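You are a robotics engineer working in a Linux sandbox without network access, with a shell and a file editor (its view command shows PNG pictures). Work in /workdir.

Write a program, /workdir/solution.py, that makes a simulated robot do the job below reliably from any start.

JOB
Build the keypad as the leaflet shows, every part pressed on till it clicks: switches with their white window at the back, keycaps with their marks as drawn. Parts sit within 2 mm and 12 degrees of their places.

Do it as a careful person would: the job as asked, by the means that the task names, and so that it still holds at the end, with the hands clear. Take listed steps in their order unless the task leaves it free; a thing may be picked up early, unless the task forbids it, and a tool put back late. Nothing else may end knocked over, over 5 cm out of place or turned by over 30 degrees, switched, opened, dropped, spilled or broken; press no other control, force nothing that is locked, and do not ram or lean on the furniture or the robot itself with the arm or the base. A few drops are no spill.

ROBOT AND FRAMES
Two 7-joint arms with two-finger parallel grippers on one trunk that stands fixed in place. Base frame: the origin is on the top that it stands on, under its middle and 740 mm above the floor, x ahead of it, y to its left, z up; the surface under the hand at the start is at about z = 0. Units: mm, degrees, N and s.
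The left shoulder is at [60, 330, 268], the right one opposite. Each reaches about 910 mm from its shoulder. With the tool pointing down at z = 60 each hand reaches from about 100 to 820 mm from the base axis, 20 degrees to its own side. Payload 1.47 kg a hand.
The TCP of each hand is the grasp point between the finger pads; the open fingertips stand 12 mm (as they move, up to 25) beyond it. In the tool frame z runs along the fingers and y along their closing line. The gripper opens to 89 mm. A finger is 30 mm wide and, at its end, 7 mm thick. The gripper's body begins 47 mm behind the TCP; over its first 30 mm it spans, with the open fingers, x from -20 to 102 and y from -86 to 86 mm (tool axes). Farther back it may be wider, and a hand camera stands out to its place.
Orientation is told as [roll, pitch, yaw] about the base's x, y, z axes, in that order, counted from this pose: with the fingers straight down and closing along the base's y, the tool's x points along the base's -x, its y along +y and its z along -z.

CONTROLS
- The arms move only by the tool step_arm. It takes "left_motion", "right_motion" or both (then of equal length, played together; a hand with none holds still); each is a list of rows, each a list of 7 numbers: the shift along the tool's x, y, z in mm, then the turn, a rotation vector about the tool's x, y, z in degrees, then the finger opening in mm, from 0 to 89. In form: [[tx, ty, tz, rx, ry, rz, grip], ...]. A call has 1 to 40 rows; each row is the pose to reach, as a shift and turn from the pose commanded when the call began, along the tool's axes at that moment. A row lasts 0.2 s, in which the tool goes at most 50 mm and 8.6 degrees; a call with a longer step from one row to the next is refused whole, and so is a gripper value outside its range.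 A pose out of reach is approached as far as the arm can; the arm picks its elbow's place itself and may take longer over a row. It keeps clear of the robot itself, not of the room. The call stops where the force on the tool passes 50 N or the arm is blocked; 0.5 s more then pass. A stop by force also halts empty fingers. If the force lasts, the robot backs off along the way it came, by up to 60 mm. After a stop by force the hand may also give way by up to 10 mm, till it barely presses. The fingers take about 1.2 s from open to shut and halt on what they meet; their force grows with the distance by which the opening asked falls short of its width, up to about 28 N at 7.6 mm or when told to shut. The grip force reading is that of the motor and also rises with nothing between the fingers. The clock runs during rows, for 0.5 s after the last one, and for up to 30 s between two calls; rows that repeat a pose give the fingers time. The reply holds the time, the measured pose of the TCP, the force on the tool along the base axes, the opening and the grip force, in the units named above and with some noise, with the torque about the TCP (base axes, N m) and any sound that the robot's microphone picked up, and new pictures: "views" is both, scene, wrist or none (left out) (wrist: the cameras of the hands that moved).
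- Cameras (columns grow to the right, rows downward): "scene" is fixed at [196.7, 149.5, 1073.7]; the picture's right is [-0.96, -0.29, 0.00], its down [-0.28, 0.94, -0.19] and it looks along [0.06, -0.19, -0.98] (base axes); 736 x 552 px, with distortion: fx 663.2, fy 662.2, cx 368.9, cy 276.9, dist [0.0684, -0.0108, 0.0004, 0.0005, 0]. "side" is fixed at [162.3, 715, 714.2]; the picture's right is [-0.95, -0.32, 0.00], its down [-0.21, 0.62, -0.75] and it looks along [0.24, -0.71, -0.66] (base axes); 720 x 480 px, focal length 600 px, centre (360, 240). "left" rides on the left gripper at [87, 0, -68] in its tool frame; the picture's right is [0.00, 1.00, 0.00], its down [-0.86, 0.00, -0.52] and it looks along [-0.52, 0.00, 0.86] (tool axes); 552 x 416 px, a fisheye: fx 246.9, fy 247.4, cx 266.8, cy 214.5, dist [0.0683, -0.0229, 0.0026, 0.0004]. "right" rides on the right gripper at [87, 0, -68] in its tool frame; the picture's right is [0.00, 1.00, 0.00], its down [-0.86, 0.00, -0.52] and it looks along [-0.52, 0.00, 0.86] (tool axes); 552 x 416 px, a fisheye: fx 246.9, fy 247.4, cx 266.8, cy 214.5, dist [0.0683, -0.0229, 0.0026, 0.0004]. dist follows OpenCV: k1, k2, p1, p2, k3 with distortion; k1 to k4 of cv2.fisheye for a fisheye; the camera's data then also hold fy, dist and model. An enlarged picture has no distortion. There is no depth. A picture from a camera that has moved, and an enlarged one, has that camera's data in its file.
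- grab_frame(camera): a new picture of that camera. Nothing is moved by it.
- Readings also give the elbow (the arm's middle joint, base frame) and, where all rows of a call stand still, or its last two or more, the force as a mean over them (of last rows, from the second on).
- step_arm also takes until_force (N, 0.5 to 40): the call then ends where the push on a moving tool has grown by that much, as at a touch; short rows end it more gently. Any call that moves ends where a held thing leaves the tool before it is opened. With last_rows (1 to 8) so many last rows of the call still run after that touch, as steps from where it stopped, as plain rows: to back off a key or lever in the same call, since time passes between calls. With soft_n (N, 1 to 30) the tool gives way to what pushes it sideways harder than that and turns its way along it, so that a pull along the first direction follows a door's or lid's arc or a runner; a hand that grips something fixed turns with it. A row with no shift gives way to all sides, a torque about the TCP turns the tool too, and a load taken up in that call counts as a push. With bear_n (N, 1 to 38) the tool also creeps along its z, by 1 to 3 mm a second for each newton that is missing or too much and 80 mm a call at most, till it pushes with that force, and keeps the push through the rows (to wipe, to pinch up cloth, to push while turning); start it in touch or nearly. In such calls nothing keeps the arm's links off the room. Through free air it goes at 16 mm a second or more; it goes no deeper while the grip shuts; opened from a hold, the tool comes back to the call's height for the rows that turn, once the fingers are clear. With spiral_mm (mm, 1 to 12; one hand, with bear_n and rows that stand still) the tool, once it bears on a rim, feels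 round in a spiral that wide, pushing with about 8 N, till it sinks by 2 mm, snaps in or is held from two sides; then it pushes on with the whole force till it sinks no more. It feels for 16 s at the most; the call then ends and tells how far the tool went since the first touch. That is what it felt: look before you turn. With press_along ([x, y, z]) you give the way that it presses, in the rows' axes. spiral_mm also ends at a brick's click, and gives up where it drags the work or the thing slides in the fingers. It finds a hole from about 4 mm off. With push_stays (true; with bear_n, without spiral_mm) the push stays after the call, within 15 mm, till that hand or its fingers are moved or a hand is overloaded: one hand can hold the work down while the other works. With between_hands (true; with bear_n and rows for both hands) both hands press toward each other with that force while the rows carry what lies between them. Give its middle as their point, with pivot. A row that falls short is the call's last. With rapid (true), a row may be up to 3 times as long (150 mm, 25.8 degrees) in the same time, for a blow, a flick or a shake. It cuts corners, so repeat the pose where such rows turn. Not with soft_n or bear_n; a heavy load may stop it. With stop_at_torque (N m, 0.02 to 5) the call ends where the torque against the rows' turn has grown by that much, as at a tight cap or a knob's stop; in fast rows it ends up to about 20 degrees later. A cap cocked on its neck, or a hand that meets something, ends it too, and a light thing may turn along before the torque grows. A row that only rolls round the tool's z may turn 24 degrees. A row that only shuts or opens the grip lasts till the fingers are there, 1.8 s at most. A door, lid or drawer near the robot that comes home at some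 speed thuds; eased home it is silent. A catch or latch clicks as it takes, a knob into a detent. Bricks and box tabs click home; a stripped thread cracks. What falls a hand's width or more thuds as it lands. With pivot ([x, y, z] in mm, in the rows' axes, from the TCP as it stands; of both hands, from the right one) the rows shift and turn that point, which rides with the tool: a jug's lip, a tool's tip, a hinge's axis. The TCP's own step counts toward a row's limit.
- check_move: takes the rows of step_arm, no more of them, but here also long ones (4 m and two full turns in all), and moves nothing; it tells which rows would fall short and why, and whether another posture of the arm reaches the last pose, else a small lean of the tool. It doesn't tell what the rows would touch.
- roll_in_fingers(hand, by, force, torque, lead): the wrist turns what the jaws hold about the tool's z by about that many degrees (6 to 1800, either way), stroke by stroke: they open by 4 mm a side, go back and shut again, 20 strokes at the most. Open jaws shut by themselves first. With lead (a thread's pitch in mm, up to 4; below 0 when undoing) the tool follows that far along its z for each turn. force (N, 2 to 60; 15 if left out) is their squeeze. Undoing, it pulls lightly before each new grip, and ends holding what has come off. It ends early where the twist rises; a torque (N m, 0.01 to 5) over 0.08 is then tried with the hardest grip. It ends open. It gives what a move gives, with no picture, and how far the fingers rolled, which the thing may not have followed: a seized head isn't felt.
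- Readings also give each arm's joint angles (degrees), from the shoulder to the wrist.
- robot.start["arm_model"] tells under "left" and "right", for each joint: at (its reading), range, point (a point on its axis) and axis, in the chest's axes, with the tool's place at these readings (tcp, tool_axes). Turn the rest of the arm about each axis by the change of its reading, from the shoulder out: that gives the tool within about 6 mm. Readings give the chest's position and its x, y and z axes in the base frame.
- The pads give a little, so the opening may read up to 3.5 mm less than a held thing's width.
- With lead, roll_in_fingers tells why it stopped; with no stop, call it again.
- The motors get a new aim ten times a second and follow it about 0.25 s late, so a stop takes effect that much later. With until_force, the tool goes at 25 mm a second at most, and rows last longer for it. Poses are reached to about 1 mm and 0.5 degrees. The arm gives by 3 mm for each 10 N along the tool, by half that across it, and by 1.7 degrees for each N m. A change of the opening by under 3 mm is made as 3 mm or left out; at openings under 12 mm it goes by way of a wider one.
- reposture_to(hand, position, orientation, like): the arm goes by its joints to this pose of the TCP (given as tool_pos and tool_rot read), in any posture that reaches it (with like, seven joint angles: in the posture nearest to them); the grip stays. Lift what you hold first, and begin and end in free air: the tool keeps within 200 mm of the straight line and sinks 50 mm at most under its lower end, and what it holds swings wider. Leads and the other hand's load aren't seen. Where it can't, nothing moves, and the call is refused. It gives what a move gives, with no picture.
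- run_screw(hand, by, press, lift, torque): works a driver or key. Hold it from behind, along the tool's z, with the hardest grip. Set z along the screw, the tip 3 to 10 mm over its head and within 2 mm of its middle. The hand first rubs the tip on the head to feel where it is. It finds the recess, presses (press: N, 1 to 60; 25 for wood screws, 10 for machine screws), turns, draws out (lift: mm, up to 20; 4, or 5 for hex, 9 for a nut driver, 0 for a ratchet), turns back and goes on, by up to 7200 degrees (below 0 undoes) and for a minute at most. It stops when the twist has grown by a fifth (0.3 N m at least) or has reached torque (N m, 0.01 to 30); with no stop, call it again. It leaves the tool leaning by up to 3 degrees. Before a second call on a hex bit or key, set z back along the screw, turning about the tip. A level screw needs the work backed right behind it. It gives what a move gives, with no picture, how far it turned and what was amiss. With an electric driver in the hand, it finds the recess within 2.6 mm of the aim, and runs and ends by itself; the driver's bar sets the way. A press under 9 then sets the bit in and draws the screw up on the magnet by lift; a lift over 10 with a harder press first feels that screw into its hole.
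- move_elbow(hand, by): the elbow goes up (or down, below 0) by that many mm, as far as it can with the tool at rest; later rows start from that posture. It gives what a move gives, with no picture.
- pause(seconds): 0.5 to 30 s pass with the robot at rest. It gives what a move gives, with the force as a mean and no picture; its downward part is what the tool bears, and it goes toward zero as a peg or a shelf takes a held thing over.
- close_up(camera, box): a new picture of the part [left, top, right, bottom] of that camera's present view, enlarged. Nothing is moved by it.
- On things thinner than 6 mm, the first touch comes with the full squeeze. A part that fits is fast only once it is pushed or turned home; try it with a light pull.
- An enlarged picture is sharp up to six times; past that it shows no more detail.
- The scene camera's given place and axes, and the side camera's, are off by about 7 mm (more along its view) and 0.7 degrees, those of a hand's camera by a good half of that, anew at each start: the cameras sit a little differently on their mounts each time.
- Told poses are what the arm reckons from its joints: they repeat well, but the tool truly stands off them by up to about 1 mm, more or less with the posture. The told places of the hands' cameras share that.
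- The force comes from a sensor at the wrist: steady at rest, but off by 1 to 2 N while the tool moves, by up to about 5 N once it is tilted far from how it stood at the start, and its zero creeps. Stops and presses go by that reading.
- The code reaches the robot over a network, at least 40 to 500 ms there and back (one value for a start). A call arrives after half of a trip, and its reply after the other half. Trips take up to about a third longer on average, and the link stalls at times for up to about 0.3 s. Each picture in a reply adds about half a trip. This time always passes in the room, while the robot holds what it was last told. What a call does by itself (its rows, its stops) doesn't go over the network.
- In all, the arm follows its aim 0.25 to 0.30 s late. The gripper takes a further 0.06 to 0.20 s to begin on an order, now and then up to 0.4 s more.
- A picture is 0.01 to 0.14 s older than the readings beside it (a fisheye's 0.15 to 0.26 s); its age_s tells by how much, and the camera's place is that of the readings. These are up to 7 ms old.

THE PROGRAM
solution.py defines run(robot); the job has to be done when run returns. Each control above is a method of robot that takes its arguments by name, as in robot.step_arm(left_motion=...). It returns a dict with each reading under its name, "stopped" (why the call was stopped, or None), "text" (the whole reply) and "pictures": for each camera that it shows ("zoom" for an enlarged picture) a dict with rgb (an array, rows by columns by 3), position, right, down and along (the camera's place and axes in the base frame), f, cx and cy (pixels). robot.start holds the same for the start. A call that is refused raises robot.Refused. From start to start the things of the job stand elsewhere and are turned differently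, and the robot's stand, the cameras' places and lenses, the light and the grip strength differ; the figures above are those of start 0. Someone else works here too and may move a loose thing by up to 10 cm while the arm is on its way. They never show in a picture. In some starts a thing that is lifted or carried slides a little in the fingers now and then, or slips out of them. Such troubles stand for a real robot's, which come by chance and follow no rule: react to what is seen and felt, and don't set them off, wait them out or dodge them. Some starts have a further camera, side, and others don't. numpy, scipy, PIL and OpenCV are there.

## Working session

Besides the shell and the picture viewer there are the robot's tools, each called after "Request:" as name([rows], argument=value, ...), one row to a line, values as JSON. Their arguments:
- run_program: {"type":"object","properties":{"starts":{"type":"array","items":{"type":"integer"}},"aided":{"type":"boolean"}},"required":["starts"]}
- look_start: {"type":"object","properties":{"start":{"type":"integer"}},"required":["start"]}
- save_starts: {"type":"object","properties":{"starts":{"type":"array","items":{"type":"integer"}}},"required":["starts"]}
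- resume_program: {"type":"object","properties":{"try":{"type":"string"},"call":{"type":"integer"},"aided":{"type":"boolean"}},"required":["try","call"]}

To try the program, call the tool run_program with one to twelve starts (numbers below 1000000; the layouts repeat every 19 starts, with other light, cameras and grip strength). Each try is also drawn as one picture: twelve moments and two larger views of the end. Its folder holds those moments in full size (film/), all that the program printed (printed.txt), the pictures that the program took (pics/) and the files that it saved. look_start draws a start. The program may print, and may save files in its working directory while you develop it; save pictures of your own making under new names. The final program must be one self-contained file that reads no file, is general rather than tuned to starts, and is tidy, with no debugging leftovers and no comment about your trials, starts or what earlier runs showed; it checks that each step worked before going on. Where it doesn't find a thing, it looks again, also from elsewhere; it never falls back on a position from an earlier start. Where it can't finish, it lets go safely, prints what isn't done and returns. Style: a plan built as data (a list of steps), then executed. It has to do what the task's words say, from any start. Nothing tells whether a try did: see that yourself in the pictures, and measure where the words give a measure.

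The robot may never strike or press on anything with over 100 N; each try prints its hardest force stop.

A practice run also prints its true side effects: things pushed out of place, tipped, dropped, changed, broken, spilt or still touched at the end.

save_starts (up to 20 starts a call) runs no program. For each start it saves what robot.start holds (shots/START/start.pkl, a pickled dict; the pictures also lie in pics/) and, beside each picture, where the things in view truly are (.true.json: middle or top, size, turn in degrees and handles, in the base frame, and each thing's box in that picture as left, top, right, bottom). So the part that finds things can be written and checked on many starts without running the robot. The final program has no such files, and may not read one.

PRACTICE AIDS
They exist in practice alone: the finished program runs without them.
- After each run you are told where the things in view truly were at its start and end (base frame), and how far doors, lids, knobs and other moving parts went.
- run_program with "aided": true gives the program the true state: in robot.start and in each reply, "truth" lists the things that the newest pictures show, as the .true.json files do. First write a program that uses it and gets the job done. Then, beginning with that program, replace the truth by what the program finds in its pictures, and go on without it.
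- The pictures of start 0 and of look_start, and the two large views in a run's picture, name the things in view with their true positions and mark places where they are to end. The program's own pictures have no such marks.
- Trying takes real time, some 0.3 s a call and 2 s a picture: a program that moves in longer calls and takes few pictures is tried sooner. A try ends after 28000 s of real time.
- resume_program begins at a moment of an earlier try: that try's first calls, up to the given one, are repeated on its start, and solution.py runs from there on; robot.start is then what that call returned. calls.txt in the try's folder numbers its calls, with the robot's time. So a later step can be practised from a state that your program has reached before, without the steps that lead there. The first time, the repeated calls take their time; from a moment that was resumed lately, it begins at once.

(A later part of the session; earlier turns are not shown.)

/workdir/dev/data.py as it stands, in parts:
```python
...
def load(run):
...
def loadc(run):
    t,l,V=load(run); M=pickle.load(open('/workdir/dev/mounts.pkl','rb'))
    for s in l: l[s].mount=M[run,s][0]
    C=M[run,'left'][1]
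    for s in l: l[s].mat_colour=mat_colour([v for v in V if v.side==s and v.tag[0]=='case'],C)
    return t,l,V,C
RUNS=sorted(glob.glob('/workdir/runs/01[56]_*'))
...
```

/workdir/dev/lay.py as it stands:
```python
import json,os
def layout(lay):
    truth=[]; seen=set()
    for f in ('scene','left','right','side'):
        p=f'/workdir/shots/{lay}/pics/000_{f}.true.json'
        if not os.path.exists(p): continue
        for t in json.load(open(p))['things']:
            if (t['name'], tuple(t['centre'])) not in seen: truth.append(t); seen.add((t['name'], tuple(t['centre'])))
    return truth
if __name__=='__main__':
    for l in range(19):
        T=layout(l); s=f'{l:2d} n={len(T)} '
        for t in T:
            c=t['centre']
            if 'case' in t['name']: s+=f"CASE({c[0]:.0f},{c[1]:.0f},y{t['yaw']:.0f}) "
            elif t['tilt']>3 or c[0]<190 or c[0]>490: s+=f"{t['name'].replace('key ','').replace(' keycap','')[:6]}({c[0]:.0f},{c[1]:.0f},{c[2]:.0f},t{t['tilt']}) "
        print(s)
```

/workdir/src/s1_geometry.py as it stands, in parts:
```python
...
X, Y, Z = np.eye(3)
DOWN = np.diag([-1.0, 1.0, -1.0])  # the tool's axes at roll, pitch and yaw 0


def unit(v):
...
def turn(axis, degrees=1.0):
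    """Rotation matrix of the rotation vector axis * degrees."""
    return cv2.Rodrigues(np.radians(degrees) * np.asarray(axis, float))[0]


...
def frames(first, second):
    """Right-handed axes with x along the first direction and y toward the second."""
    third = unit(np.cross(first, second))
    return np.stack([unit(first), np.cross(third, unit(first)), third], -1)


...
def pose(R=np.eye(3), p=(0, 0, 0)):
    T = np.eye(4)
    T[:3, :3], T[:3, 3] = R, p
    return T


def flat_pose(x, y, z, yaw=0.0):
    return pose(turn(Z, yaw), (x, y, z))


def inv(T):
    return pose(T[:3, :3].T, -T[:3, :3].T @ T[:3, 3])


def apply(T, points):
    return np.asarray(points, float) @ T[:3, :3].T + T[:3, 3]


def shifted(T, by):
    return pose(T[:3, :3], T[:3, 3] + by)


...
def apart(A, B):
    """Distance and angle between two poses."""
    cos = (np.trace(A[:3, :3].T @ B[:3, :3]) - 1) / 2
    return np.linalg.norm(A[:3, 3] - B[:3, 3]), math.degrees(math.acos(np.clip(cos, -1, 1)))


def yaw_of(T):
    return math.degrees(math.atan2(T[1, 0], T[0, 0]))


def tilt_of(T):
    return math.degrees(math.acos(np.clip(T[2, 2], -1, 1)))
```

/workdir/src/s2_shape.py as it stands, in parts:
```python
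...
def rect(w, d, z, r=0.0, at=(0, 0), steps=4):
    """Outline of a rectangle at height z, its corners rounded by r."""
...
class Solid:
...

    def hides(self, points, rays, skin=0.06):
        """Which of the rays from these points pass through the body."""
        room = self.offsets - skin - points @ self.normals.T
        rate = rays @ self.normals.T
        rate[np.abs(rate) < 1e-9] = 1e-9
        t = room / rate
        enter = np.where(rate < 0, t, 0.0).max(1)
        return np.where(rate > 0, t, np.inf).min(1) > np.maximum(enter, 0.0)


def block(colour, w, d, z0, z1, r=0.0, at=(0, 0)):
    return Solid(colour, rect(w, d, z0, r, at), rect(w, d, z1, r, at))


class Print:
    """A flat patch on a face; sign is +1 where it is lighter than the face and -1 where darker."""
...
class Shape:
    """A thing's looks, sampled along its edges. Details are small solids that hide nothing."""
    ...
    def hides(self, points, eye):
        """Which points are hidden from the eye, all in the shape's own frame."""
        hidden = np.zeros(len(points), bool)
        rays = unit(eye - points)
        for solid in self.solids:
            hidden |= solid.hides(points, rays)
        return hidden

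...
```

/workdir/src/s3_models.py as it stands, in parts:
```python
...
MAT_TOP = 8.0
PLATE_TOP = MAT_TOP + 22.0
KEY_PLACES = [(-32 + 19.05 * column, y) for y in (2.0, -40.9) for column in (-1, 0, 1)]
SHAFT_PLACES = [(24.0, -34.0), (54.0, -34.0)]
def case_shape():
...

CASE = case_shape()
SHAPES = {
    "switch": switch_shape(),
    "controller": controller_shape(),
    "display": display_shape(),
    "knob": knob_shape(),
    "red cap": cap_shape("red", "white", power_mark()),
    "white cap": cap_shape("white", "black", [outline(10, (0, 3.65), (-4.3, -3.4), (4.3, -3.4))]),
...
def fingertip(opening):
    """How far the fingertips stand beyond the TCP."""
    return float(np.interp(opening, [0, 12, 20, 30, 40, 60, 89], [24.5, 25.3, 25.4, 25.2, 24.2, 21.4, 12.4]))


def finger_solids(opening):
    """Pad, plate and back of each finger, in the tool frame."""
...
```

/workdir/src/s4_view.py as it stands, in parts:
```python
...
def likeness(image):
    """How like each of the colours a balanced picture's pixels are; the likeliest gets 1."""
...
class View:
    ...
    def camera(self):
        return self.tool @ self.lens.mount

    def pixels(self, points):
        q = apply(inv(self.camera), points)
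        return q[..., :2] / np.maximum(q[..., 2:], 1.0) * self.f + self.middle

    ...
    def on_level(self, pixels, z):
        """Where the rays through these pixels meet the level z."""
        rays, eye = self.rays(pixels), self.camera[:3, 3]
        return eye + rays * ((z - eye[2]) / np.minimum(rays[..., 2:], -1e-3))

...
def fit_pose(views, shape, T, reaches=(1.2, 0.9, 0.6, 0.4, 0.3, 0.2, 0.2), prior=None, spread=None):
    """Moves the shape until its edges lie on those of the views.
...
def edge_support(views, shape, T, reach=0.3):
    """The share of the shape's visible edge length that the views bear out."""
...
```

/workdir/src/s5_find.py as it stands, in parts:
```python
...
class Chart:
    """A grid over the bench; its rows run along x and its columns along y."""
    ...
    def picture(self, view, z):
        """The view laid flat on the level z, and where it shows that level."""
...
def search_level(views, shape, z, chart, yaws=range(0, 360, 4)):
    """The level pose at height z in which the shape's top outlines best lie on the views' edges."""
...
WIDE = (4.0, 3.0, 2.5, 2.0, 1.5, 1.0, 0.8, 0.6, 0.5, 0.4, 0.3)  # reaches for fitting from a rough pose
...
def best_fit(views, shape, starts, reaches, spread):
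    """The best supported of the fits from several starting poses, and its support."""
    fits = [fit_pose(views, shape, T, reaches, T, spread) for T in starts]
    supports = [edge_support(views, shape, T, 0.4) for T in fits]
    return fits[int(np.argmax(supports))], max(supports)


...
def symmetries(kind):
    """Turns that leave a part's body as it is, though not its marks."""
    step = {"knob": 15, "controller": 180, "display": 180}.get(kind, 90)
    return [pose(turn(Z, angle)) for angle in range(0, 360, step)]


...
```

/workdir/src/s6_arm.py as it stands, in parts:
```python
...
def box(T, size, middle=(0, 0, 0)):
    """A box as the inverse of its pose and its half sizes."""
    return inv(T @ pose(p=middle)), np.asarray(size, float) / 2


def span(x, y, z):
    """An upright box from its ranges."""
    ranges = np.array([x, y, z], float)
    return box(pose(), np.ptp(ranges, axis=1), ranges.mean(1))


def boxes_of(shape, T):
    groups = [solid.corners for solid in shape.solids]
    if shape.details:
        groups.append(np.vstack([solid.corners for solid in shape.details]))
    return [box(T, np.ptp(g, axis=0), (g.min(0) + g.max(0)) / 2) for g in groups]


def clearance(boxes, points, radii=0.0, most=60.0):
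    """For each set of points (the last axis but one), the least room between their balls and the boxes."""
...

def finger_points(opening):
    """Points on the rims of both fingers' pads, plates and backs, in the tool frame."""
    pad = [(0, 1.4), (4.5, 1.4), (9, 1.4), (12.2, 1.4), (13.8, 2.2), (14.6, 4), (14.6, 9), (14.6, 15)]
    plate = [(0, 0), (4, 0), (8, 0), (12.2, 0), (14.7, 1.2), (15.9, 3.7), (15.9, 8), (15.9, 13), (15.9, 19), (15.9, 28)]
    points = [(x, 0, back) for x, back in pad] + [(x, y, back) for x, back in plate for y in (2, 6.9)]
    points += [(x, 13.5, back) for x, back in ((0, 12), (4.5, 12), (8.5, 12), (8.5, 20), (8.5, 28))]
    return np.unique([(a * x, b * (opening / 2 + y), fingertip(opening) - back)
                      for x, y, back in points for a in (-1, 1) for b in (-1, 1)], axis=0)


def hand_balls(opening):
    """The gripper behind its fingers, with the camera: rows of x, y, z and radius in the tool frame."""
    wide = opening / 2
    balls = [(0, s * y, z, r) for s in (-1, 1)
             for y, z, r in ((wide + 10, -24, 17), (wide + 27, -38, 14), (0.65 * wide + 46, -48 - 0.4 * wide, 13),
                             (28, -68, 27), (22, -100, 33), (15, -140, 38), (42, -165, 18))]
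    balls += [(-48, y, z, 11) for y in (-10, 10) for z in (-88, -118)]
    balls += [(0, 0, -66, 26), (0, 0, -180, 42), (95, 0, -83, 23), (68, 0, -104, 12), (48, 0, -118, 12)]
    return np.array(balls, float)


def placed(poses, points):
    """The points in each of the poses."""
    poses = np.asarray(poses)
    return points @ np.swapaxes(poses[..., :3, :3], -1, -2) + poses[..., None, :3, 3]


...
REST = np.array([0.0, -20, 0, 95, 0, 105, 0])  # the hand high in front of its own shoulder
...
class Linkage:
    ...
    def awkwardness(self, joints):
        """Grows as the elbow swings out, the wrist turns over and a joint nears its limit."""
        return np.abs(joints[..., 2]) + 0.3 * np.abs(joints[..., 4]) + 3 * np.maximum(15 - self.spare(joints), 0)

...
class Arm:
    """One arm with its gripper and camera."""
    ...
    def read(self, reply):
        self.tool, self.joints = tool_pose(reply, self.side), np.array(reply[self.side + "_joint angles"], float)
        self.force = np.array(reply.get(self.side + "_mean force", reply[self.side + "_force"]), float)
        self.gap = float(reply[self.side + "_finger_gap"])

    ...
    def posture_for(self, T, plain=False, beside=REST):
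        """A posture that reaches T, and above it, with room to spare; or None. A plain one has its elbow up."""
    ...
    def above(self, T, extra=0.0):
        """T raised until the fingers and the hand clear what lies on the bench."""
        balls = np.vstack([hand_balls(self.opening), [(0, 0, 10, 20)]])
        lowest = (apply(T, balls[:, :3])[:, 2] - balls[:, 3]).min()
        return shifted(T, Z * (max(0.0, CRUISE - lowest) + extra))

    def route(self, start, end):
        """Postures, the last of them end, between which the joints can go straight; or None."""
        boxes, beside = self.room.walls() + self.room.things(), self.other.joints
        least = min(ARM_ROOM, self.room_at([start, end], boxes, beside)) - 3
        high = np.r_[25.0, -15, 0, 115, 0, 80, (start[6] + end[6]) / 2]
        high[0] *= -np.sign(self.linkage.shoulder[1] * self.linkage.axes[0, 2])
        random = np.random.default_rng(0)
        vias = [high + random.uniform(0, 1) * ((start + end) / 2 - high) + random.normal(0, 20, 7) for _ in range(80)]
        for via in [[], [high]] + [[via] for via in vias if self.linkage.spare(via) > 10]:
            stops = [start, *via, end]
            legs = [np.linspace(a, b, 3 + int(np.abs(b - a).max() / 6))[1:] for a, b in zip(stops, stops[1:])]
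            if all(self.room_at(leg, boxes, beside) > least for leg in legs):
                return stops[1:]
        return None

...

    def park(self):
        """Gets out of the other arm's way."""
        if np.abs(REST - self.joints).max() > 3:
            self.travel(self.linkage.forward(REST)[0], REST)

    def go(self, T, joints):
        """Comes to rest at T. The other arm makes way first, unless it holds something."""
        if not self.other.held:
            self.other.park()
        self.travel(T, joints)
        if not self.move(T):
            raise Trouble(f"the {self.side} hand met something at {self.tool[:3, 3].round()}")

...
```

```bash
cd /workdir; python - <<'E'
p='/workdir/src/s6_arm.py'; t=open(p).read()
t=t.replace("        high[0] *= -np.sign(self.linkage.shoulder[1] * self.linkage.axes[0, 2])\n","")
open(p,'w').write(t)
p='/workdir/src/s3_models.py'; t=open(p).read()
t=t.replace('''CASE = case_shape()
''','''CASE = case_shape()
MAT = Shape([block("mat", 300, 640, -MAT_TOP, 0, 12)], [Print("yellow", rect(17, 100, 0, at=(-138, 0)))], spacing=5)
HOLDER = Shape([block("white", 112, 144, -10, 0)], spacing=2,
               prints=[Print("black", rect(14.3, 14.3, 0, at=(x, y)), -1) for x in (-35, 35) for y in (-50, 0, 50)])
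FOAM = Shape([block("black", 50, 144, -7, 0), block("black", 5, 30, 0, 2.5, at=(-4, -39.5))], spacing=2)
FIXTURES = {MAT: MAT_TOP, HOLDER: MAT_TOP + 10, FOAM: MAT_TOP + 7}  # with the heights of their tops
''')
open(p,'w').write(t)
E
cat > src/s7_bench.py <<'E'
from s6_arm import *

# ----------------------------------------------------------------------------------------------
# What is known of the bench
# ----------------------------------------------------------------------------------------------

FLOOR = Chart((90, 680), (-720, 720), 1.5)
NEUTRALS = ["white", "pale", "steel", "grey"]
GUISES = {"steel": NEUTRALS, "white": NEUTRALS, "black": ["black", "grey", "pale"], "mat": [],
          "yellow": ["yellow", "gold", "black"], "cloth": ["cloth", "gold", "red", "black", "yellow"]}


@dataclass(eq=False)
class Part:
    kind: str
    pose: np.ndarray

    @property
    def shape(self):
        return SHAPES[self.kind]

    @property
    def centre(self):
        return apply(self.pose, self.shape.centre)


def footprint(view, points, z, margin):
    """The cells of the floor chart that these points' hull covers, as the view shows it on the level z."""
    cells = (view.on_level(view.pixels(points), z)[:, :2] - FLOOR.corner) / FLOOR.cell
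    hull, mask = cv2.convexHull(np.int32(np.rint(cells[:, ::-1]))), np.zeros(FLOOR.xy.shape[:2], np.uint8)
    cv2.fillConvexPoly(mask, hull, 1)
    return cv2.polylines(mask, [hull], True, 1, round(2 * margin / FLOOR.cell)) > 0


def colour_maps(view, z):
    """The floor chart's cells that the view shows, how much it counts for each, and their likeness to each colour."""
    image, showing = FLOOR.picture(view, z)
    aside = np.linalg.norm(FLOOR.xy[showing] - view.camera[:2, 3], axis=1)
    return showing, np.exp(-0.5 * (aside / 110) ** 2), likeness(image[showing] / view.light)


class Bench:
    """The room round the robot, and the things on the table."""

    def __init__(self):
        self.case, self.fixtures, self.cloths = None, {}, []
        self.loose, self.lumps = [], []  # parts not yet fitted; places where something unknown lies
        self.fitted = []  # parts with their poses in the case's frame
        self.right, self.left, self.far = -440.0, 440.0, 470.0  # how far the table is known to be free

    def walls(self):
        """Table, side walls, the trunk's post and the leaflets that lean at the far side."""
        wide, high = (-1500, 1500), (0, 1500)
        return [span(wide, wide, (-100, 0)), span(wide, (-1500, self.right), high), span(wide, (self.left, 1500), high),
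                span((self.far + 220, 1500), wide, high), span((-70, 80), (-60, 60), high),
                box(pose(turn(Y, -60), (self.far, 0, 0)), (270, 3000, 100), (135, 0, -50))]

    def on_case(self):
        return [(part.shape, self.case @ part.pose) for part in self.fitted]

    def things(self, but=None):
        """Boxes round all that lies on the table, except one part."""
        if self.case is None or not self.fixtures:
            return [span((130, 700), (-700, 700), (0, 50))]
        shapes = [*self.fixtures.items(), (CASE, self.case), *self.on_case()]
        shapes += [(part.shape, part.pose) for part in self.loose if part is not but]
        lumps = [box(pose(p=point), (20, 20, 20)) for point in self.lumps]
        return [b for shape, T in shapes for b in boxes_of(shape, T)] + lumps + self.cloths

    def level_at(self, point):
        """The height of the surface under that point."""
        surfaces = [*self.fixtures.items(), (CASE, self.case)]
        return max([0.0] + [T[2, 3] for shape, T in surfaces
                            if (np.abs(apply(inv(T), point)[:2]) < shape.corners.max(0)[:2]).all()])

    def find_case(self, views):
        """True if the views show the case anywhere."""
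        T = search_level(views, CASE, PLATE_TOP, Chart((110, 560), (-330, 330), 2.0))
        T, support = best_fit(views, CASE, [T, T @ pose(turn(Z, 180))], WIDE[:9], (9, 9, 1, 0.05, 0.05, 3))
        if support > 0.3:
            self.case = T
        return support > 0.3

    def find_fixtures(self, views):
        for shape, z in FIXTURES.items():
            T = search_level(views, shape, z, Chart((60, 640), (-600, 600), 2.5), range(-90, 90, 3))
            T = fit_pose(views, shape, T, WIDE[:9], T, (9, 9, 1, 0.05, 0.05, 3))
            if edge_support(views, shape, T, 0.7) > 0.35:
                self.fixtures[shape] = flat_pose(*T[:2, 3], z, yaw_of(T))

    def measure_room(self, views):
        """Takes the table's extent and any cloth on it from the colours; gives the cloth's cells."""
        votes = np.zeros(FLOOR.xy.shape[:2] + (len(HUES),), np.float32)
        for view in views:
            showing, weight, like = colour_maps(view, 2.0)
            votes[showing] += weight[:, None] * like
        colours = np.where(votes.max(2) > 0, votes.argmax(2), -1)
        free = ndimage.binary_opening(np.isin(colours, [HUES.index("table"), HUES.index("mat")]), iterations=3)
        regions = ndimage.label(free)[0]
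        x, y = FLOOR.xy[regions == np.bincount(regions[free]).argmax()].T
        table = FLOOR.xy[ndimage.binary_opening(colours == HUES.index("table"), iterations=3), 1]
        self.right, self.left = np.percentile(table, [0.5, 99.5])
        self.far = float(np.median([x[y == column].max() for column in np.unique(y)[::10]]))
        regions, count = ndimage.label(ndimage.binary_opening(colours == HUES.index("cloth"), iterations=2))
        cloth = np.isin(regions, [k for k in range(1, count + 1) if (regions == k).sum() * FLOOR.cell ** 2 > 1200])
        tiles = np.unique(np.rint(FLOOR.xy[cloth] / 12), axis=0) * 12
        self.cloths = [span((x - 6, x + 6), (ys.min() - 6, ys.max() + 6), (0, 45))
                       for x in np.unique(tiles[:, 0]) for ys in [tiles[tiles[:, 0] == x, 1]]]
        return ndimage.binary_dilation(cloth, iterations=8)

    def strays(self, views, cloth, feet):
        """Points where the views show colours that belong to nothing fixed, with their strengths, strongest first."""
        total, count = np.zeros((2, *FLOOR.xy.shape[:2]))
        for view in views:
            showing, weight, like = colour_maps(view, 13.0)
            areas = [(cloth, GUISES["cloth"]), (showing, ["mat", "table"])]
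            areas += [(footprint(view, apply(T, shape.corners), 13.0, 3), HUES) for shape, T in self.on_case()]
            for shape, T in [*self.fixtures.items(), (CASE, self.case)]:
                patches = [(s.colour, s.corners) for s in shape.solids] + [(p.colour, p.polygon) for p in shape.prints]
                areas += [(footprint(view, apply(T, points), 13.0, 3), GUISES[colour]) for colour, points in patches]
            expected = np.zeros(like.shape, bool)
            for area, colours in areas:
                expected |= area[showing, None] & np.isin(HUES, colours)
            odd = np.zeros(showing.shape)
            odd[showing] = 1 - (like * expected).max(1)
            total[showing] += weight * ndimage.grey_opening(odd, 3)[showing]
            count[showing] += weight
        x, y = np.moveaxis(FLOOR.xy, -1, 0)
        bench = (x < self.far - 4) & (y > self.right + 15) & (y < self.left - 15)
        for foot in feet:
            bench &= np.linalg.norm(FLOOR.xy - foot[:2], axis=-1) > 80
        odd = ndimage.gaussian_filter(bench * total / (count + 0.02), 4.5 / FLOOR.cell)
        peaks = (odd == ndimage.maximum_filter(odd, 11)) & (odd > 0.02)
        points = [np.r_[xy, self.level_at(np.r_[xy, 0]) + 5] for xy in FLOOR.xy[peaks]]
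        return sorted(zip(odd[peaks], points), key=lambda peak: -peak[0])
E
cat > dev/t_str.py <<'E'
from data import *
from s7_bench import *
from lay import layout
from multiprocessing import Pool
DISP = {10:(322,85),0:(470,122),1:(429,107),2:(456,91),3:(246,147),4:(463,130),5:(418,244),6:(374,126),7:(375,-156),8:(406,103),9:(507,-115),11:(427,-11),12:(482,72),13:(389,92),14:(469,214),15:(466,110),16:(466,62),17:(504,81),18:(324,220)}
def job(r):
    cv2.setNumThreads(1)
    t,l,V,C=loadc(r); S=[v for v in V if v.tag[0]=='survey']; B=Bench(); t0=time.time(); n=int(r.split('start')[-1])
    ok=B.find_case([v for v in S if v.tag[2]==10]); e=apart(B.case,C); B.case=C; t1=time.time()
    B.find_fixtures(S); t2=time.time(); cl=B.measure_room(S); t3=time.time(); P=B.strays(S,cl,[np.array([60,330]),np.array([60,-330])]); t4=time.time()
    o=f'{n} case {ok} {np.round(e,1)} mat {B.fixtures[MAT][:2,3]} fx {len(B.fixtures)} room {B.right:.0f} {B.left:.0f} {B.far:.0f} cloth {len(B.cloths)} t {t1-t0:.1f} {t2-t1:.1f} {t3-t2:.1f} {t4-t3:.1f}\n'
    used=set(); o+='  true '
    for nm,c in [(x['name'].replace('key ','')[:3],x['centre']) for x in t if 'case' not in x['name']]+[('DIS',DISP[n%19])]:
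        d=[np.linalg.norm(p[:2]-c[:2]) for _,p in P]; k=int(np.argmin(d)); used|={j for j in range(len(d)) if d[j]<20}
        o+=f'{nm}:{P[k][0]:.2f}'+(f'/{d[k]:.0f}' if d[k]>4 else '')+' '
    o+='\n  false '+' '.join(f'{s:.2f}({p[0]:.0f},{p[1]:.0f})' for k,(s,p) in enumerate(P) if k not in used and s>.04)
    return o
if __name__=='__main__':
    with Pool(2) as p:
        for o in p.map(job,RUNS,1): print(o)
E
cd dev; time python t_str.py
```

```text
57 case True [1.2 0.1] mat [359.45 -38.92] fx 3 room -634 556 531 cloth 24 t 0.7 2.9 2.6 2.5
  true swi:0.65 swi:0.71 swi:0.73 swi:0.18 swi:0.16 swi:0.72 red:0.83 whi:0.80 blu:0.92 yel:0.93 gre:0.81 gre:0.52/5 knu:0.85 knu:0.93 con:0.95 DIS:0.80/22 
  false 0.80(480,102) 0.15(316,393)
58 case True [0.4 0. ] mat [309.93  10.53] fx 3 room -585 606 482 cloth 24 t 0.8 3.1 2.8 2.4
  true swi:0.58 swi:0.72 swi:0.70 swi:0.69 swi:0.74 swi:0.71 red:0.88 whi:0.73 blu:0.93 yel:0.93 gre:0.79 gre:0.59/4 knu:0.72 knu:0.93 con:0.96 DIS:0.91/8 
  false 0.10(477,36) 0.10(477,57) 0.08(476,124) 0.07(477,290) 0.07(477,333) 0.07(477,224) 0.06(477,183)
59 case True [0.5 0.2] mat [360.45   9.8 ] fx 3 room -585 606 532 cloth 28 t 0.7 3.0 2.0 3.2
  true swi:0.72 swi:0.67 swi:0.69 swi:0.76 swi:0.17 swi:0.74 red:0.88 whi:0.77 blu:0.92 yel:0.94 gre:0.81 gre:0.63 knu:0.85 knu:0.93 con:0.95 DIS:0.91/11 
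  false 0.27(324,441) 0.09(528,416) 0.09(528,440) 0.09(528,120) 0.09(528,351) 0.09(528,326) 0.07(528,182) 0.06(528,260) 0.06(528,218)
61 case True [0.8 0. ] mat [357.76 -38.88] fx 3 room -636 556 532 cloth 24 t 0.7 3.1 2.1 3.3
  true swi:0.65 swi:0.13 swi:0.69 swi:0.56 swi:0.18 swi:0.17 red:0.89 whi:0.70 blu:0.92 yel:0.92 gre:0.77 gre:0.58 knu:0.92 knu:0.94 con:0.91 DIS:0.84/32 
  false 0.84(478,158) 0.12(315,392) 0.05(362,90) 0.05(528,128)
62 case True [0.3 0.1] mat [359.91  60.16] fx 3 room -536 656 531 cloth 24 t 0.7 2.9 2.5 2.8
  true swi:0.72 swi:0.14 swi:0.69 swi:0.60 swi:0.16 swi:0.18 red:0.87 whi:0.70 blu:0.92 yel:0.91 gre:0.79 gre:0.67/8 knu:0.92 knu:0.86 con:0.95 DIS:0.93/19 
  false 0.27(524,501) 0.26(524,531) 0.21(525,436) 0.16(525,338) 0.07(526,244) 0.06(366,4)
63 case True [0.4 0.1] mat [310.15  10.  ] fx 3 room -585 606 483 cloth 24 t 0.7 3.0 2.6 2.8
  true swi:0.76 swi:0.22/4 swi:0.70 swi:0.19 swi:0.63 swi:0.77 red:0.85 whi:0.74 blu:0.92 yel:0.94 gre:0.80 gre:0.58/6 knu:0.93 knu:0.80 con:0.95 DIS:0.92/11 
  false 
64 case True [0.4 0. ] mat [362.43 -44.62] fx 3 room -634 556 532 cloth 24 t 0.7 2.9 2.5 3.3
  true swi:0.76 swi:0.13 swi:0.15 swi:0.74 swi:0.17 swi:0.17 red:0.86 whi:0.73 blu:0.92 yel:0.94 gre:0.76 gre:0.63/5 knu:0.93 knu:0.93 con:0.91 DIS:0.91 
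  false 0.14(316,393)
65 case True [0.7 0.1] mat [360.06 -39.8 ] fx 3 room -634 556 532 cloth 24 t 0.8 3.6 2.8 3.0
  true swi:0.58 swi:0.17 swi:0.73 swi:0.21 swi:0.19 swi:0.17 red:0.87 whi:0.72 blu:0.92 yel:0.92 gre:0.79 gre:0.54/4 knu:0.94 knu:0.81 con:0.95 DIS:0.92/6 
  false 
69 case True [0.3 0.1] mat [359.8   10.01] fx 3 room -585 606 531 cloth 24 t 0.8 3.0 2.0 3.1
  true swi:0.52 swi:0.15 swi:0.72 swi:0.72 swi:0.19 swi:0.76 red:0.85 whi:0.70 blu:0.93 yel:0.92 gre:0.79 gre:0.50 knu:0.88 knu:0.71 con:0.96 DIS:0.90 
  false 0.20(525,441) 0.17(525,330) 0.16(525,423) 0.15(526,306) 0.12(526,246) 0.06(526,129) 0.06(526,150) 0.05(378,105) 0.04(405,110)
73 case True [0.7 0.2] mat [359.34 -39.23] fx 3 room -634 556 531 cloth 35 t 0.7 3.3 2.4 2.1
  true swi:0.52 swi:0.15 swi:0.70 swi:0.74 swi:0.59 swi:0.70 red:0.86 whi:0.80 blu:0.91 yel:0.89 gre:0.80 gre:0.56 knu:0.91 knu:0.93 con:0.95 DIS:0.91/10 
  false 0.91(482,76) 0.08(222,-81) 0.04(222,-3)
real	0m49.485s
user	1m35.116s
sys	0m1.290s
```

```bash
cd /workdir; python - <<'E'
p='/workdir/src/s6_arm.py'; t=open(p).read()
a=t.index('def finger_points'); b=t.index('def hand_balls')
t=t[:a]+'''def finger_points(opening):
    """Points on the rims of both fingers' pads, plates and backs, in the tool frame; for one opening or many."""
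    pad = [(0, 1.4), (4.5, 1.4), (9, 1.4), (12.2, 1.4), (13.8, 2.2), (14.6, 4), (14.6, 9), (14.6, 15)]
    plate = [(0, 0), (4, 0), (8, 0), (12.2, 0), (14.7, 1.2), (15.9, 3.7), (15.9, 8), (15.9, 13), (15.9, 19), (15.9, 28)]
    rim = [(x, 0, back) for x, back in pad] + [(x, y, back) for x, back in plate for y in (2, 6.9)]
    rim += [(x, 13.5, back) for x, back in ((0, 12), (4.5, 12), (8.5, 12), (8.5, 20), (8.5, 28))]
    x, y, back, side = np.unique([(a * x, y, back, b) for x, y, back in rim for a in (-1, 1) for b in (-1, 1)], axis=0).T
    opening = np.asarray(opening, float)[..., None]
    return np.stack(np.broadcast_arrays(x, side * (opening / 2 + y), fingertip(opening) - back), -1)


'''+t[b:]
t=t.replace('''    def go(self, T, joints):
        """Comes to rest at T. The other arm makes way first, unless it holds something."""
        if not self.other.held:
            self.other.park()
''','''    def go(self, T, joints, alone=True):
        """Comes to rest at T. If it is to be alone there, the other arm makes way first."""
        if alone:
            self.other.park()
''')
open(p,'w').write(t)
p='/workdir/src/s3_models.py'; t=open(p).read()
t=t.replace("return float(np.interp(opening, [0, 12, 20, 30, 40, 60, 89], [24.5, 25.3, 25.4, 25.2, 24.2, 21.4, 12.4]))","return np.interp(opening, [0, 12, 20, 30, 40, 60, 89], [24.5, 25.3, 25.4, 25.2, 24.2, 21.4, 12.4])")
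open(p,'w').write(t)
p='/workdir/src/s2_shape.py'; t=open(p).read()
a=t.index('    def hides(self, points, rays, skin'); b=t.index('def block(')
t=t[:a]+'''    def crossing(self, points, rays, skin=0.0):
        """How far along each ray the body begins and ends; it begins after its end where the ray misses."""
        rate = rays @ self.normals.T
        rate[np.abs(rate) < 1e-9] = 1e-9
        t = (self.offsets - skin - points @ self.normals.T) / rate
        return np.where(rate < 0, t, -np.inf).max(-1), np.where(rate > 0, t, np.inf).min(-1)


'''+t[b:]
t=t.replace('''            hidden |= solid.hides(points, rays)
''','''            begins, ends = solid.crossing(points, rays, 0.06)
            hidden |= ends > np.maximum(begins, 0)
''')
open(p,'w').write(t)
p='/workdir/src/s7_bench.py'; t=open(p).read()
t=t.replace("x < self.far - 4","x < self.far - 10")
a=t.index('    def find_case'); b=t.index('    def find_fixtures')
t=t[:a]+'''    def find_case(self, view_sets):
        """True if one of the sets of views shows the case."""
        fits = [(None, 0.0)]
        for views in filter(None, view_sets):
            T = search_level(views, CASE, PLATE_TOP, Chart((110, 560), (-400, 400), 2.0))
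            fits.append(best_fit(views, CASE, [T, T @ HALF_TURN], WIDE[:9], (9, 9, 1, 0.05, 0.05, 3)))
        T, support = max(fits, key=lambda fit: fit[1])
        if support > 0.3:
            self.case = T
        return support > 0.3

'''+t[b:]
open(p,'w').write(t)
p='/workdir/src/s1_geometry.py'; t=open(p).read()
t=t.replace('''DOWN = np.diag([-1.0, 1.0, -1.0])  # the tool's axes at roll, pitch and yaw 0
''','''DOWN = np.diag([-1.0, 1.0, -1.0])  # the tool's axes at roll, pitch and yaw 0
HALF_TURN = np.diag([-1.0, -1.0, 1.0, 1.0])  # about z
''')
open(p,'w').write(t)
E
cat > src/s8_grips.py <<'E'
from s7_bench import *

# ----------------------------------------------------------------------------------------------
# Choosing how to hold a part. Costs are plain numbers: 0 is ideal, infinity is impossible.
# ----------------------------------------------------------------------------------------------

PLAY = 3.0  # each finger's distance from a part as it comes and goes
DETOUR = 5.0  # the cost of setting a part down, or handing it over, to take it anew
GRIP = np.dtype([("pose", float, (4, 4)), ("width", float), ("cost", float), ("skew", float), ("way", int)])


def push_line(kind):
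    """Where, in a part's own frame, its seat pushes back."""
    return np.array([0, 5.05 if kind == "display" else 0, 0])


def profile(shape, R, cell):
    """The cells of a shape's outline seen along the y axis of R, and how far it reaches each way in each."""
    corners = shape.corners @ R
    x, z = np.meshgrid(*[np.arange(v.min() + cell / 2, v.max(), cell) for v in corners.T[::2]])
    cells, low, high = np.c_[x.ravel(), np.zeros(x.size), z.ravel()] @ R.T, np.inf, -np.inf
    for solid in shape.solids + shape.details:
        begins, ends = solid.crossing(cells, R[None, :, 1])
        low, high = np.where(ends > begins, np.minimum(low, begins), low), np.where(ends > begins, np.maximum(high, ends), high)
    return cells[high > low], np.float32(-low[high > low]), np.float32(high[high > low])


@functools.lru_cache(maxsize=None)
def grips(kind, cell=0.5):
    """All firm grips of a part: the tool's pose in the part's frame, the width between the pads, the cost,
    how askew they would press it into its seat, and a number that those from the same direction share."""
    rows, asides = [], np.arange(-24, 24.1, 1.5)
    for way, (yaw, lean) in enumerate(itertools.product((0, 90), range(-165, 181, 15))):
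        R = turn(Z, yaw) @ DOWN @ turn(Y, lean)
        cells, *reaches = profile(SHAPES[kind], turn(Z, yaw) @ DOWN, cell)
        x, _, z = (cells @ R).T
        for depth in np.arange(math.ceil(z.min()) + 3, z.max() + 4, 0.5):
            inward = np.minimum(15.9 - np.abs(x - asides[:, None]), depth - z)  # from the plates' rims
            faces = [np.where(inward > 1.0, reach, -99).max(1, keepdims=True) for reach in reaches]
            touch = (inward > 1.7) & (reaches[0] > faces[0] - 0.5) & (reaches[1] > faces[1] - 0.5)
            bumps = ((inward > -0.6) & ((reaches[0] > faces[0] + 1.5) | (reaches[1] > faces[1] + 1.5))).any(1)
            for k in np.flatnonzero(~bumps & (touch.sum(1) * cell ** 2 > 7)):
                width, middle = (faces[1] + faces[0])[k, 0], (faces[1] - faces[0])[k, 0] / 2
                hold = (touch[k].sum() + 0.15 * (inward[k] > 1.7).sum()) * cell ** 2
                skew = 0.4 * abs(x[touch[k]].mean() - push_line(kind) @ R[:, 0]) + (abs(lean) / 10 if abs(lean) < 20 else np.inf)
                rows.append((pose(R, R @ (asides[k], middle, depth - fingertip(width))), width,
                             2.5 * math.log(1 + 70 / hold) + 0.02 * abs(asides[k]), skew, way))
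    return np.array(rows, GRIP)


def crowding(holds, widths, T, boxes, steepest=50):
    """The cost of the fingers' nearness to the boxes, for these holds of a part at T."""
    tools, cost = T @ holds, np.full(len(holds), np.inf)
    fine = -tools[:, 2, 2] > math.cos(math.radians(steepest))
    points = np.concatenate([finger_points(widths[fine]), finger_points(widths[fine] + 2 * PLAY)], 1)
    room = clearance(boxes, placed(tools[fine], points), most=2.0)
    cost[fine] = np.where(room > 0.45, 0.8 * (2 - room) ** 2, np.inf) + (4 * (1 + tools[fine, 2, 2]) if steepest < 180 else 0)
    return cost


def standing(kind):
    """A part's pose when it stands upright on the mat, at the origin."""
    return pose(p=Z * (MAT_TOP - SHAPES[kind].corners[:, 2].min()))


def onward_costs(bench, kind, seats, choices):
    """For each of these grips, the cost of fitting the part with it, and of standing it on the mat."""
    fitting, plumb = np.full(len(choices), np.inf), np.isfinite(choices["skew"])
    fitting[plumb] = choices["skew"][plumb] + np.min(
        [crowding(choices["pose"][plumb], choices["width"][plumb], seat, bench.things()) for seat in seats], 0)
    mat = span((-99, 99), (-99, 99), (0, MAT_TOP))
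    return fitting, DETOUR + crowding(choices["pose"], choices["width"], standing(kind), [mat])


def handing_costs(choices, onward):
    """For each grip, the cost of the best one that leaves the part to another hand, from above."""
    heights = placed(choices["pose"], finger_points(choices["width"]))[..., 2]
    order = np.argsort(-heights.min(1))
    best = np.r_[np.inf, np.minimum.accumulate((choices["cost"] + onward)[order])]
    return best[np.searchsorted(-heights.min(1)[order], -heights.max(1) - 0.7)] + DETOUR - 2


def best_of_each_way(choices, costs):
    order = np.argsort(costs)[:np.isfinite(costs).sum()]
    firsts = np.sort(np.unique(choices["way"][order], return_index=True)[1])
    return [(costs[k], choices[k]) for k in order[firsts]]


def effort(arm, T, width, beside=REST):
    """The cost for an arm of having its tool at T, and its posture for that."""
    balls = hand_balls(width + 2 * PLAY)
    clear = clearance(arm.room.things(), apply(T, balls[:, :3]), balls[:, 3], 10) > 2
    joints = arm.posture_for(T, beside=beside) if clear else None
    return (np.inf if joints is None else arm.linkage.awkwardness(joints) / 25), joints


@dataclass
class Grasp:
    cost: float
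    arm: Arm
    part: Part
    hold: np.ndarray  # the tool's pose in the part's frame
    width: float
    joints: np.ndarray


def resting(bench, part):
    """The part's pose, with a small error in height taken out so that it touches what it lies on."""
    gap = clearance(bench.walls()[:1] + bench.things(part), apply(part.pose, part.shape.corners))
    return shifted(part.pose, -Z * gap) if abs(gap) < 2.5 else part.pose


def plan_pick(bench, arms, parts, seats):
    """The best way to pick up one of the parts on its way to one of the seats, or None."""
    options, choices = [], grips(parts[0].kind)
    fitting, setting = onward_costs(bench, parts[0].kind, seats, choices)
    indirect = np.minimum(np.minimum(setting, handing_costs(choices, np.minimum(fitting, setting))), 5 * DETOUR)
    for part in parts:
        if part.kind == "knob":
            part.pose = part.pose @ pose(turn(Z, math.degrees(math.atan2(part.pose[2, 1], part.pose[2, 0]))))
        here = choices["cost"] + crowding(choices["pose"], choices["width"], resting(bench, part),
                                          bench.walls() + bench.things(part))
        options += [(cost, part, grip, seats) for cost, grip in best_of_each_way(choices, here + fitting)]
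        options += [(cost, part, grip, []) for cost, grip in best_of_each_way(choices, here + indirect)]
    best = Grasp(np.inf, *[None] * 5)
    for cost, part, grip, goals in sorted(options, key=lambda option: option[0]):
        for arm, hold in itertools.product(arms, (grip["pose"], grip["pose"] @ HALF_TURN)):
            total = cost + 0.5 * arm.parked
            if total < best.cost:
                extra, joints = effort(arm, part.pose @ hold, grip["width"])
                if total + extra < best.cost:
                    extra += min([effort(arm, goal @ hold, grip["width"])[0] for goal in goals], default=0)
                if total + extra < best.cost:
                    best = Grasp(total + extra, arm, part, hold, grip["width"], joints)
    return best if best.arm else None


def plan_placing(arm, places, most=np.inf):
    """Of these poses for the part in hand, the one that is easiest to reach, and the posture; or None."""
    hold, best = inv(arm.held.pose), (most, None)
    for place in places:
        cost = crowding(hold[None], np.array([arm.gap]), place, arm.room.things(), 62)[0]
        if cost < best[0]:
            extra, joints = effort(arm, place @ hold, arm.gap)
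            best = min(best, (cost + extra, (place, joints)), key=lambda choice: choice[0])
    return best[1]


def free_spots(bench, count=4):
    """Places on the mat with room all round, where both arms reach."""
    spots = apply(bench.fixtures[MAT], np.mgrid[-120:121:15, -285:286:15, 5:6].reshape(3, -1).T)
    room = clearance(bench.things()[1:], spots[:, None], most=55)
    order = np.argsort(np.abs(spots[:, :2] - (350, 0)).sum(1) - 15 * room)
    return spots[order[:3 * count:3]] * (1, 1, 0)


def plan_handover(bench, giver, seats):
    """Where the giver is to hold its part out, in which posture, and how the other hand takes it; or None."""
    kind, taker, given = giver.held.kind, giver.other, inv(giver.held.pose)
    choices = grips(kind)
    fingers = boxes_of(Shape(finger_solids(giver.gap + 2 * PLAY) + finger_solids(giver.gap), spacing=99), given)
    here = choices["cost"] + 0.5 * crowding(choices["pose"], choices["width"], pose(), fingers, 180)
    options = [(cost, grip, goals) for onward, goals in zip(onward_costs(bench, kind, seats, choices), (seats, []))
               for cost, grip in best_of_each_way(choices, here + onward)]
    inward = -np.sign(taker.linkage.shoulder[1]) * Y
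    attitudes = [turn(Z, swing) @ frames(inward * math.cos(dip) - Z * math.sin(dip), X)[:, [1, 2, 0]] @ turn(Z, roll)
                 for dip in np.radians([0, 20, 45, 70]) for swing in (0, -25, 25) for roll in range(0, 360, 45)]
    for _, grip, goals in sorted(options, key=lambda option: option[0])[:6]:
        best = np.inf, None
        for hold in grip["pose"], grip["pose"] @ HALF_TURN:
            onward = min([effort(taker, goal @ hold, grip["width"])[0] for goal in goals], default=0)
            for R in attitudes if onward < best[0] else []:
                T = pose(R) @ inv(hold)
                T[:3, 3] = 360, 0, 150
                ahead = (T @ given)[:3, 2]
                if ahead[2] < 0.1 and ahead @ inward < 0.1:
                    cost, joints = effort(giver, T @ given, giver.gap)
                    if onward + cost < best[0]:
                        extra, other = effort(taker, T @ hold, grip["width"], joints)
                        if onward + cost + extra < best[0]:
                            grasp = Grasp(cost + extra, taker, Part(kind, T), hold, grip["width"], other)
                            best = onward + cost + extra, (T @ given, joints, grasp)
        if best[1]:
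            return best[1]
    return None
E
python - <<'E'
p='/workdir/src/s6_arm.py'; t=open(p).read()
t=t.replace('''    def park(self):
        """Gets out of the other arm's way."""
        if np.abs(REST - self.joints).max() > 3:
''','''    @property
    def parked(self):
        return np.abs(REST - self.joints).max() < 3

    def park(self):
        """Gets out of the other arm's way."""
        if not self.parked:
''')
open(p,'w').write(t)
E
cat > dev/t_grip.py <<'E'
from data import *
from s8_grips import *
from multiprocessing import Pool
import os
class Fake:
    Refused=Exception
    def __init__(s,lay): s.start=pickle.load(open(f'/workdir/shots/{lay}/start.pkl','rb'))
SEATS=[('switch',(*k,0)) for k in KEY_PLACES]+[('display',(-32,44,11.2)),('controller',(40,30,11))]+[(c+' cap',(*k,6.8)) for c,k in zip('red white blue yellow grey green'.split(),KEY_PLACES)]+[('knob',(*k,2.5)) for k in SHAFT_PLACES]
def bench_of(r):
    f=f'/workdir/dev/bench_{r[-2:]}.pkl'; n=int(r.split('start')[-1]); B=Bench()
    if not os.path.exists(f):
        t,l,V,C=loadc(r); S=[v for v in V if v.tag[0]=='survey']; B.case=C; B.find_fixtures(S); B.measure_room(S)
        pickle.dump((C,list(B.fixtures.values()),B.cloths,B.right,B.left,B.far),open(f,'wb'))
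    B.case,fx,B.cloths,B.right,B.left,B.far=pickle.load(open(f,'rb')); B.fixtures=dict(zip(FIXTURES,fx))
    B.loose=[Part(x[2],x[5]) for x in pickle.load(open('/workdir/dev/rec.pkl','rb')) if x[0]==n]
    rb=Fake(n%19); L,R=Arm(rb,'left',B),Arm(rb,'right',B); L.other,R.other=R,L; L.joints=R.joints=REST
    return n,B,(L,R)
def desc(g):
    h=g.hold; tip=apply(h,(0,0,fingertip(g.width))); T=g.part.pose@h
    return f"{g.arm.side[0]} c{g.cost:.1f} w{g.width:.1f} tip{tip.round(1)} lean{math.degrees(math.acos(-h[2,2])):.0f} ax{'xy'[int(abs(h[1,1])>.7)]} tool{math.degrees(math.acos(-T[2,2])):.0f} J3,5={g.joints[2]:.0f},{g.joints[4]:.0f}"
def job(r):
    cv2.setNumThreads(1); n,B,arms=bench_of(r); o=f'== {n} layout {n%19}\n'
    for kind,at in SEATS:
        seats=[B.case@pose(p=at)@S for S in (symmetries(kind)[::3] if kind=='knob' else [pose()])]; P=[p for p in B.loose if p.kind==kind]; t0=time.time()
        if P:
            g=plan_pick(B,arms,P,seats)
            if g is None: o+=f'{kind} NO PLAN {[(p.centre.round(),round(tilt_of(p.pose))) for p in P]}\n'; B.loose.remove(P[0])
            else:
                B.loose.remove(g.part); a=g.arm; a.held=Part(kind,inv(g.hold)); a.gap=g.width; s=''
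                if -g.hold[2,2]<.93 or not plan_placing(a,seats):
                    if plan_placing(a,[shifted(pose(turn(Z,y))@standing(kind),p) for p in free_spots(B) for y in range(0,360,45)]): s=' -> SETDOWN'
                    else:
                        h=plan_handover(B,a,seats); s=' -> HAND '+(desc(h[2])+f' giver z{h[0][:3,2].round(1)} J3,5={h[1][2]:.0f},{h[1][4]:.0f}' if h else 'NONE')
                if s or tilt_of(g.part.pose)>5 or g.cost>7 or len(sys.argv)>1: o+=f'{kind[:7]} {g.part.centre[:2].round()} t{tilt_of(g.part.pose):.0f} {desc(g)}{s} {time.time()-t0:.0f}s\n'
                a.held=None; a.gap=89
        B.fitted.append(Part(kind,pose(p=at)))
    return o
if __name__=='__main__':
    R=[r for r in RUNS if len(sys.argv)<2 or r[-2:] in sys.argv[1:]]
    with Pool(2) as p:
        for o in p.imap(job,R): print(o,end='')
E
cd dev; python - <<'E'
from t_grip import *
for k in ('switch','red cap','knob','controller','display'):
    t0=time.time(); g=grips(k); print(k,len(g),np.isfinite(g['skew']).sum(),round(time.time()-t0,1),np.unique(g['width'].round(1))[:20])
E
(time python t_rec.py) 2>&1 | tail -45
```

```text
switch 27671 3957 0.9 [13.6 14.  14.1 14.2 14.3 14.4 14.5 14.6 15.6]
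red cap 38344 3956 1.0 [16.3 16.4 16.6 16.7 16.8 16.9 17.  17.1 17.2 17.4 17.5 17.6 17.7 17.8 17.9 18. ]
knob 40412 4668 1.4 [14.6 15.4 16.2 16.9 17.5 17.9 18.4 18.8 19.2 19.4 19.5 19.7 19.8 19.9]
controller 30804 2797 1.2 [15.9 17.8 28.6 30.4 32.8]
display 41434 3948 1.2 [ 0.7 10.8 15.9 33.8 39.9]
59 1 switch -> switch  m 0.84 mg 0.086 e 0.81 [ 0.58  0.02 -0.19] tilt 33 33 dyaw 0 2.5
61 4 switch -> switch  m 0.66 mg 0.028 e 0.64 [-0.83  0.4  -0.94] tilt 99 99 dyaw -1 3.0
59 8 white cap -> white cap  m 0.62 mg 0.071 e 0.60 [ 0.99 -0.14  0.61] tilt 0 0 dyaw 0 2.0
59 9 blue cap -> blue cap BAD m 0.82 mg 0.000 e 0.78 [ 0.83 -0.54  0.49] tilt 0 1 dyaw 180 2.6
61 9 blue cap -> blue cap BAD m 0.81 mg 0.002 e 0.76 [ 0.2  -0.3   0.59] tilt 0 0 dyaw -180 3.1
61 15 controller -> controller  m 0.74 mg 0.008 e 0.72 [-0.6   0.35 -0.72] tilt 173 174 dyaw 0 5.4
59 display display -> display  m 0.87 mg 0.295 e 0.85 [15.73  2.76 -2.66] tilt 30 30 dyaw 177 6.8
61 display display -> display  m 0.87 mg 0.397 e 0.84 [ 8.96 18.78 -0.57] tilt 30 4 dyaw -113 6.6
62 4 switch -> switch  m 0.75 mg 0.041 e 0.76 [-0.51 -0.08 -0.77] tilt 99 99 dyaw 2 2.9
63 5 switch -> switch  m 0.71 mg 0.052 e 0.72 [ 0.25  0.09 -0.88] tilt 99 99 dyaw 0 2.9
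62 9 blue cap -> blue cap  m 0.84 mg 0.001 e 0.81 [ 0.14  0.27 -0.03] tilt 0 0 dyaw 0 2.5
63 9 blue cap -> blue cap  m 0.84 mg 0.001 e 0.78 [ 0.57 -0.13 -0.48] tilt 40 40 dyaw 0 2.7
62 15 controller -> controller  m 0.83 mg 0.186 e 0.82 [-0.29 -0.72 -0.61] tilt 22 21 dyaw 0 3.9
62 display display -> display  m 0.90 mg 0.356 e 0.89 [-10.01  -6.28  -0.82] tilt 30 21 dyaw 14 6.5
63 15 controller -> controller  m 0.78 mg 0.159 e 0.75 [ 0.44 -0.99 -0.15] tilt 23 23 dyaw 0 4.1
64 1 switch -> switch  m 0.83 mg 0.069 e 0.80 [-0.42  0.4   0.17] tilt 33 33 dyaw 0 2.9
63 display display -> display  m 0.82 mg 0.220 e 0.78 [-12.68  -3.31  -3.23] tilt 30 31 dyaw -12 7.5
65 1 switch -> switch  m 0.77 mg 0.036 e 0.77 [-0.65  0.4   0.49] tilt 148 148 dyaw 0 2.9
64 9 blue cap -> blue cap  m 0.89 mg 0.000 e 0.86 [0.97 0.49 0.63] tilt 0 1 dyaw 0 3.0
65 9 blue cap -> blue cap BAD m 0.83 mg 0.001 e 0.78 [ 1.1   0.18 -0.53] tilt 40 40 dyaw 180 2.1
64 15 controller -> controller BAD m 0.79 mg 0.003 e 0.76 [0.84 0.66 0.53] tilt 173 173 dyaw -180 5.4
69 1 switch -> switch  m 0.74 mg 0.044 e 0.72 [0.6  0.51 0.71] tilt 148 147 dyaw 0 3.3
65 15 controller -> controller  m 0.73 mg 0.154 e 0.69 [-0.15 -0.33  0.22] tilt 5 6 dyaw 0 3.8
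65 display display -> display  m 0.85 mg 0.278 e 0.82 [-6.55 10.75 -2.99] tilt 30 30 dyaw -64 6.2
73 1 switch -> switch  m 0.68 mg 0.036 e 0.67 [ 0.45 -0.73 -0.65] tilt 129 128 dyaw -1 2.8
69 9 blue cap -> blue cap  m 0.88 mg 0.000 e 0.86 [-0.05  0.17  0.3 ] tilt 0 0 dyaw 0 2.5
69 10 yellow cap -> yellow cap BAD m 0.81 mg 0.000 e 0.74 [0.22 0.12 1.15] tilt 98 98 dyaw 89 1.9
73 5 switch -> switch  m 0.74 mg 0.034 e 0.72 [-0.34  0.57 -0.83] tilt 99 99 dyaw -1 2.8
73 9 blue cap -> blue cap BAD m 0.82 mg 0.000 e 0.78 [-1.01  0.14 -0.22] tilt 0 1 dyaw 180 2.7
69 display display -> display  m 0.85 mg 0.261 e 0.81 [ 2.26 -9.09 -3.22] tilt 30 30 dyaw 88 7.1
73 display display -> display  m 0.80 mg 0.262 e 0.75 [12.46  9.35 -3.21] tilt 30 30 dyaw -133 5.3
switch 60 merit [0.65 0.78 0.84] margin [2.77 7.04] t 3.0
controller 10 merit [0.73 0.78 0.83] margin [ 0.29 16.4 ] t 4.0
display 9 merit [0.77 0.85 0.9 ] margin [21.35 27.77] t 6.5
knob 19 merit [0.7  0.79 0.84] margin [ 9.02 12.62] t 2.1
red cap 10 merit [0.74 0.87 0.91] margin [ 7.81 11.24] t 1.4
white cap 10 merit [0.62 0.69 0.73] margin [7.15 8.74] t 1.9
blue cap 10 merit [0.81 0.84 0.89] margin [0.01 0.07] t 2.7
yellow cap 8 merit [0.8  0.86 0.93] margin [0.04 9.54] t 2.1
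grey cap 10 merit [0.73 0.79 0.84] margin [6.91 8.55] t 2.0
green cap 9 merit [0.76 0.89 0.93] margin [ 8.75 12.71] t 1.4

real	3m50.395s
user	7m19.834s
sys	0m7.073s
```

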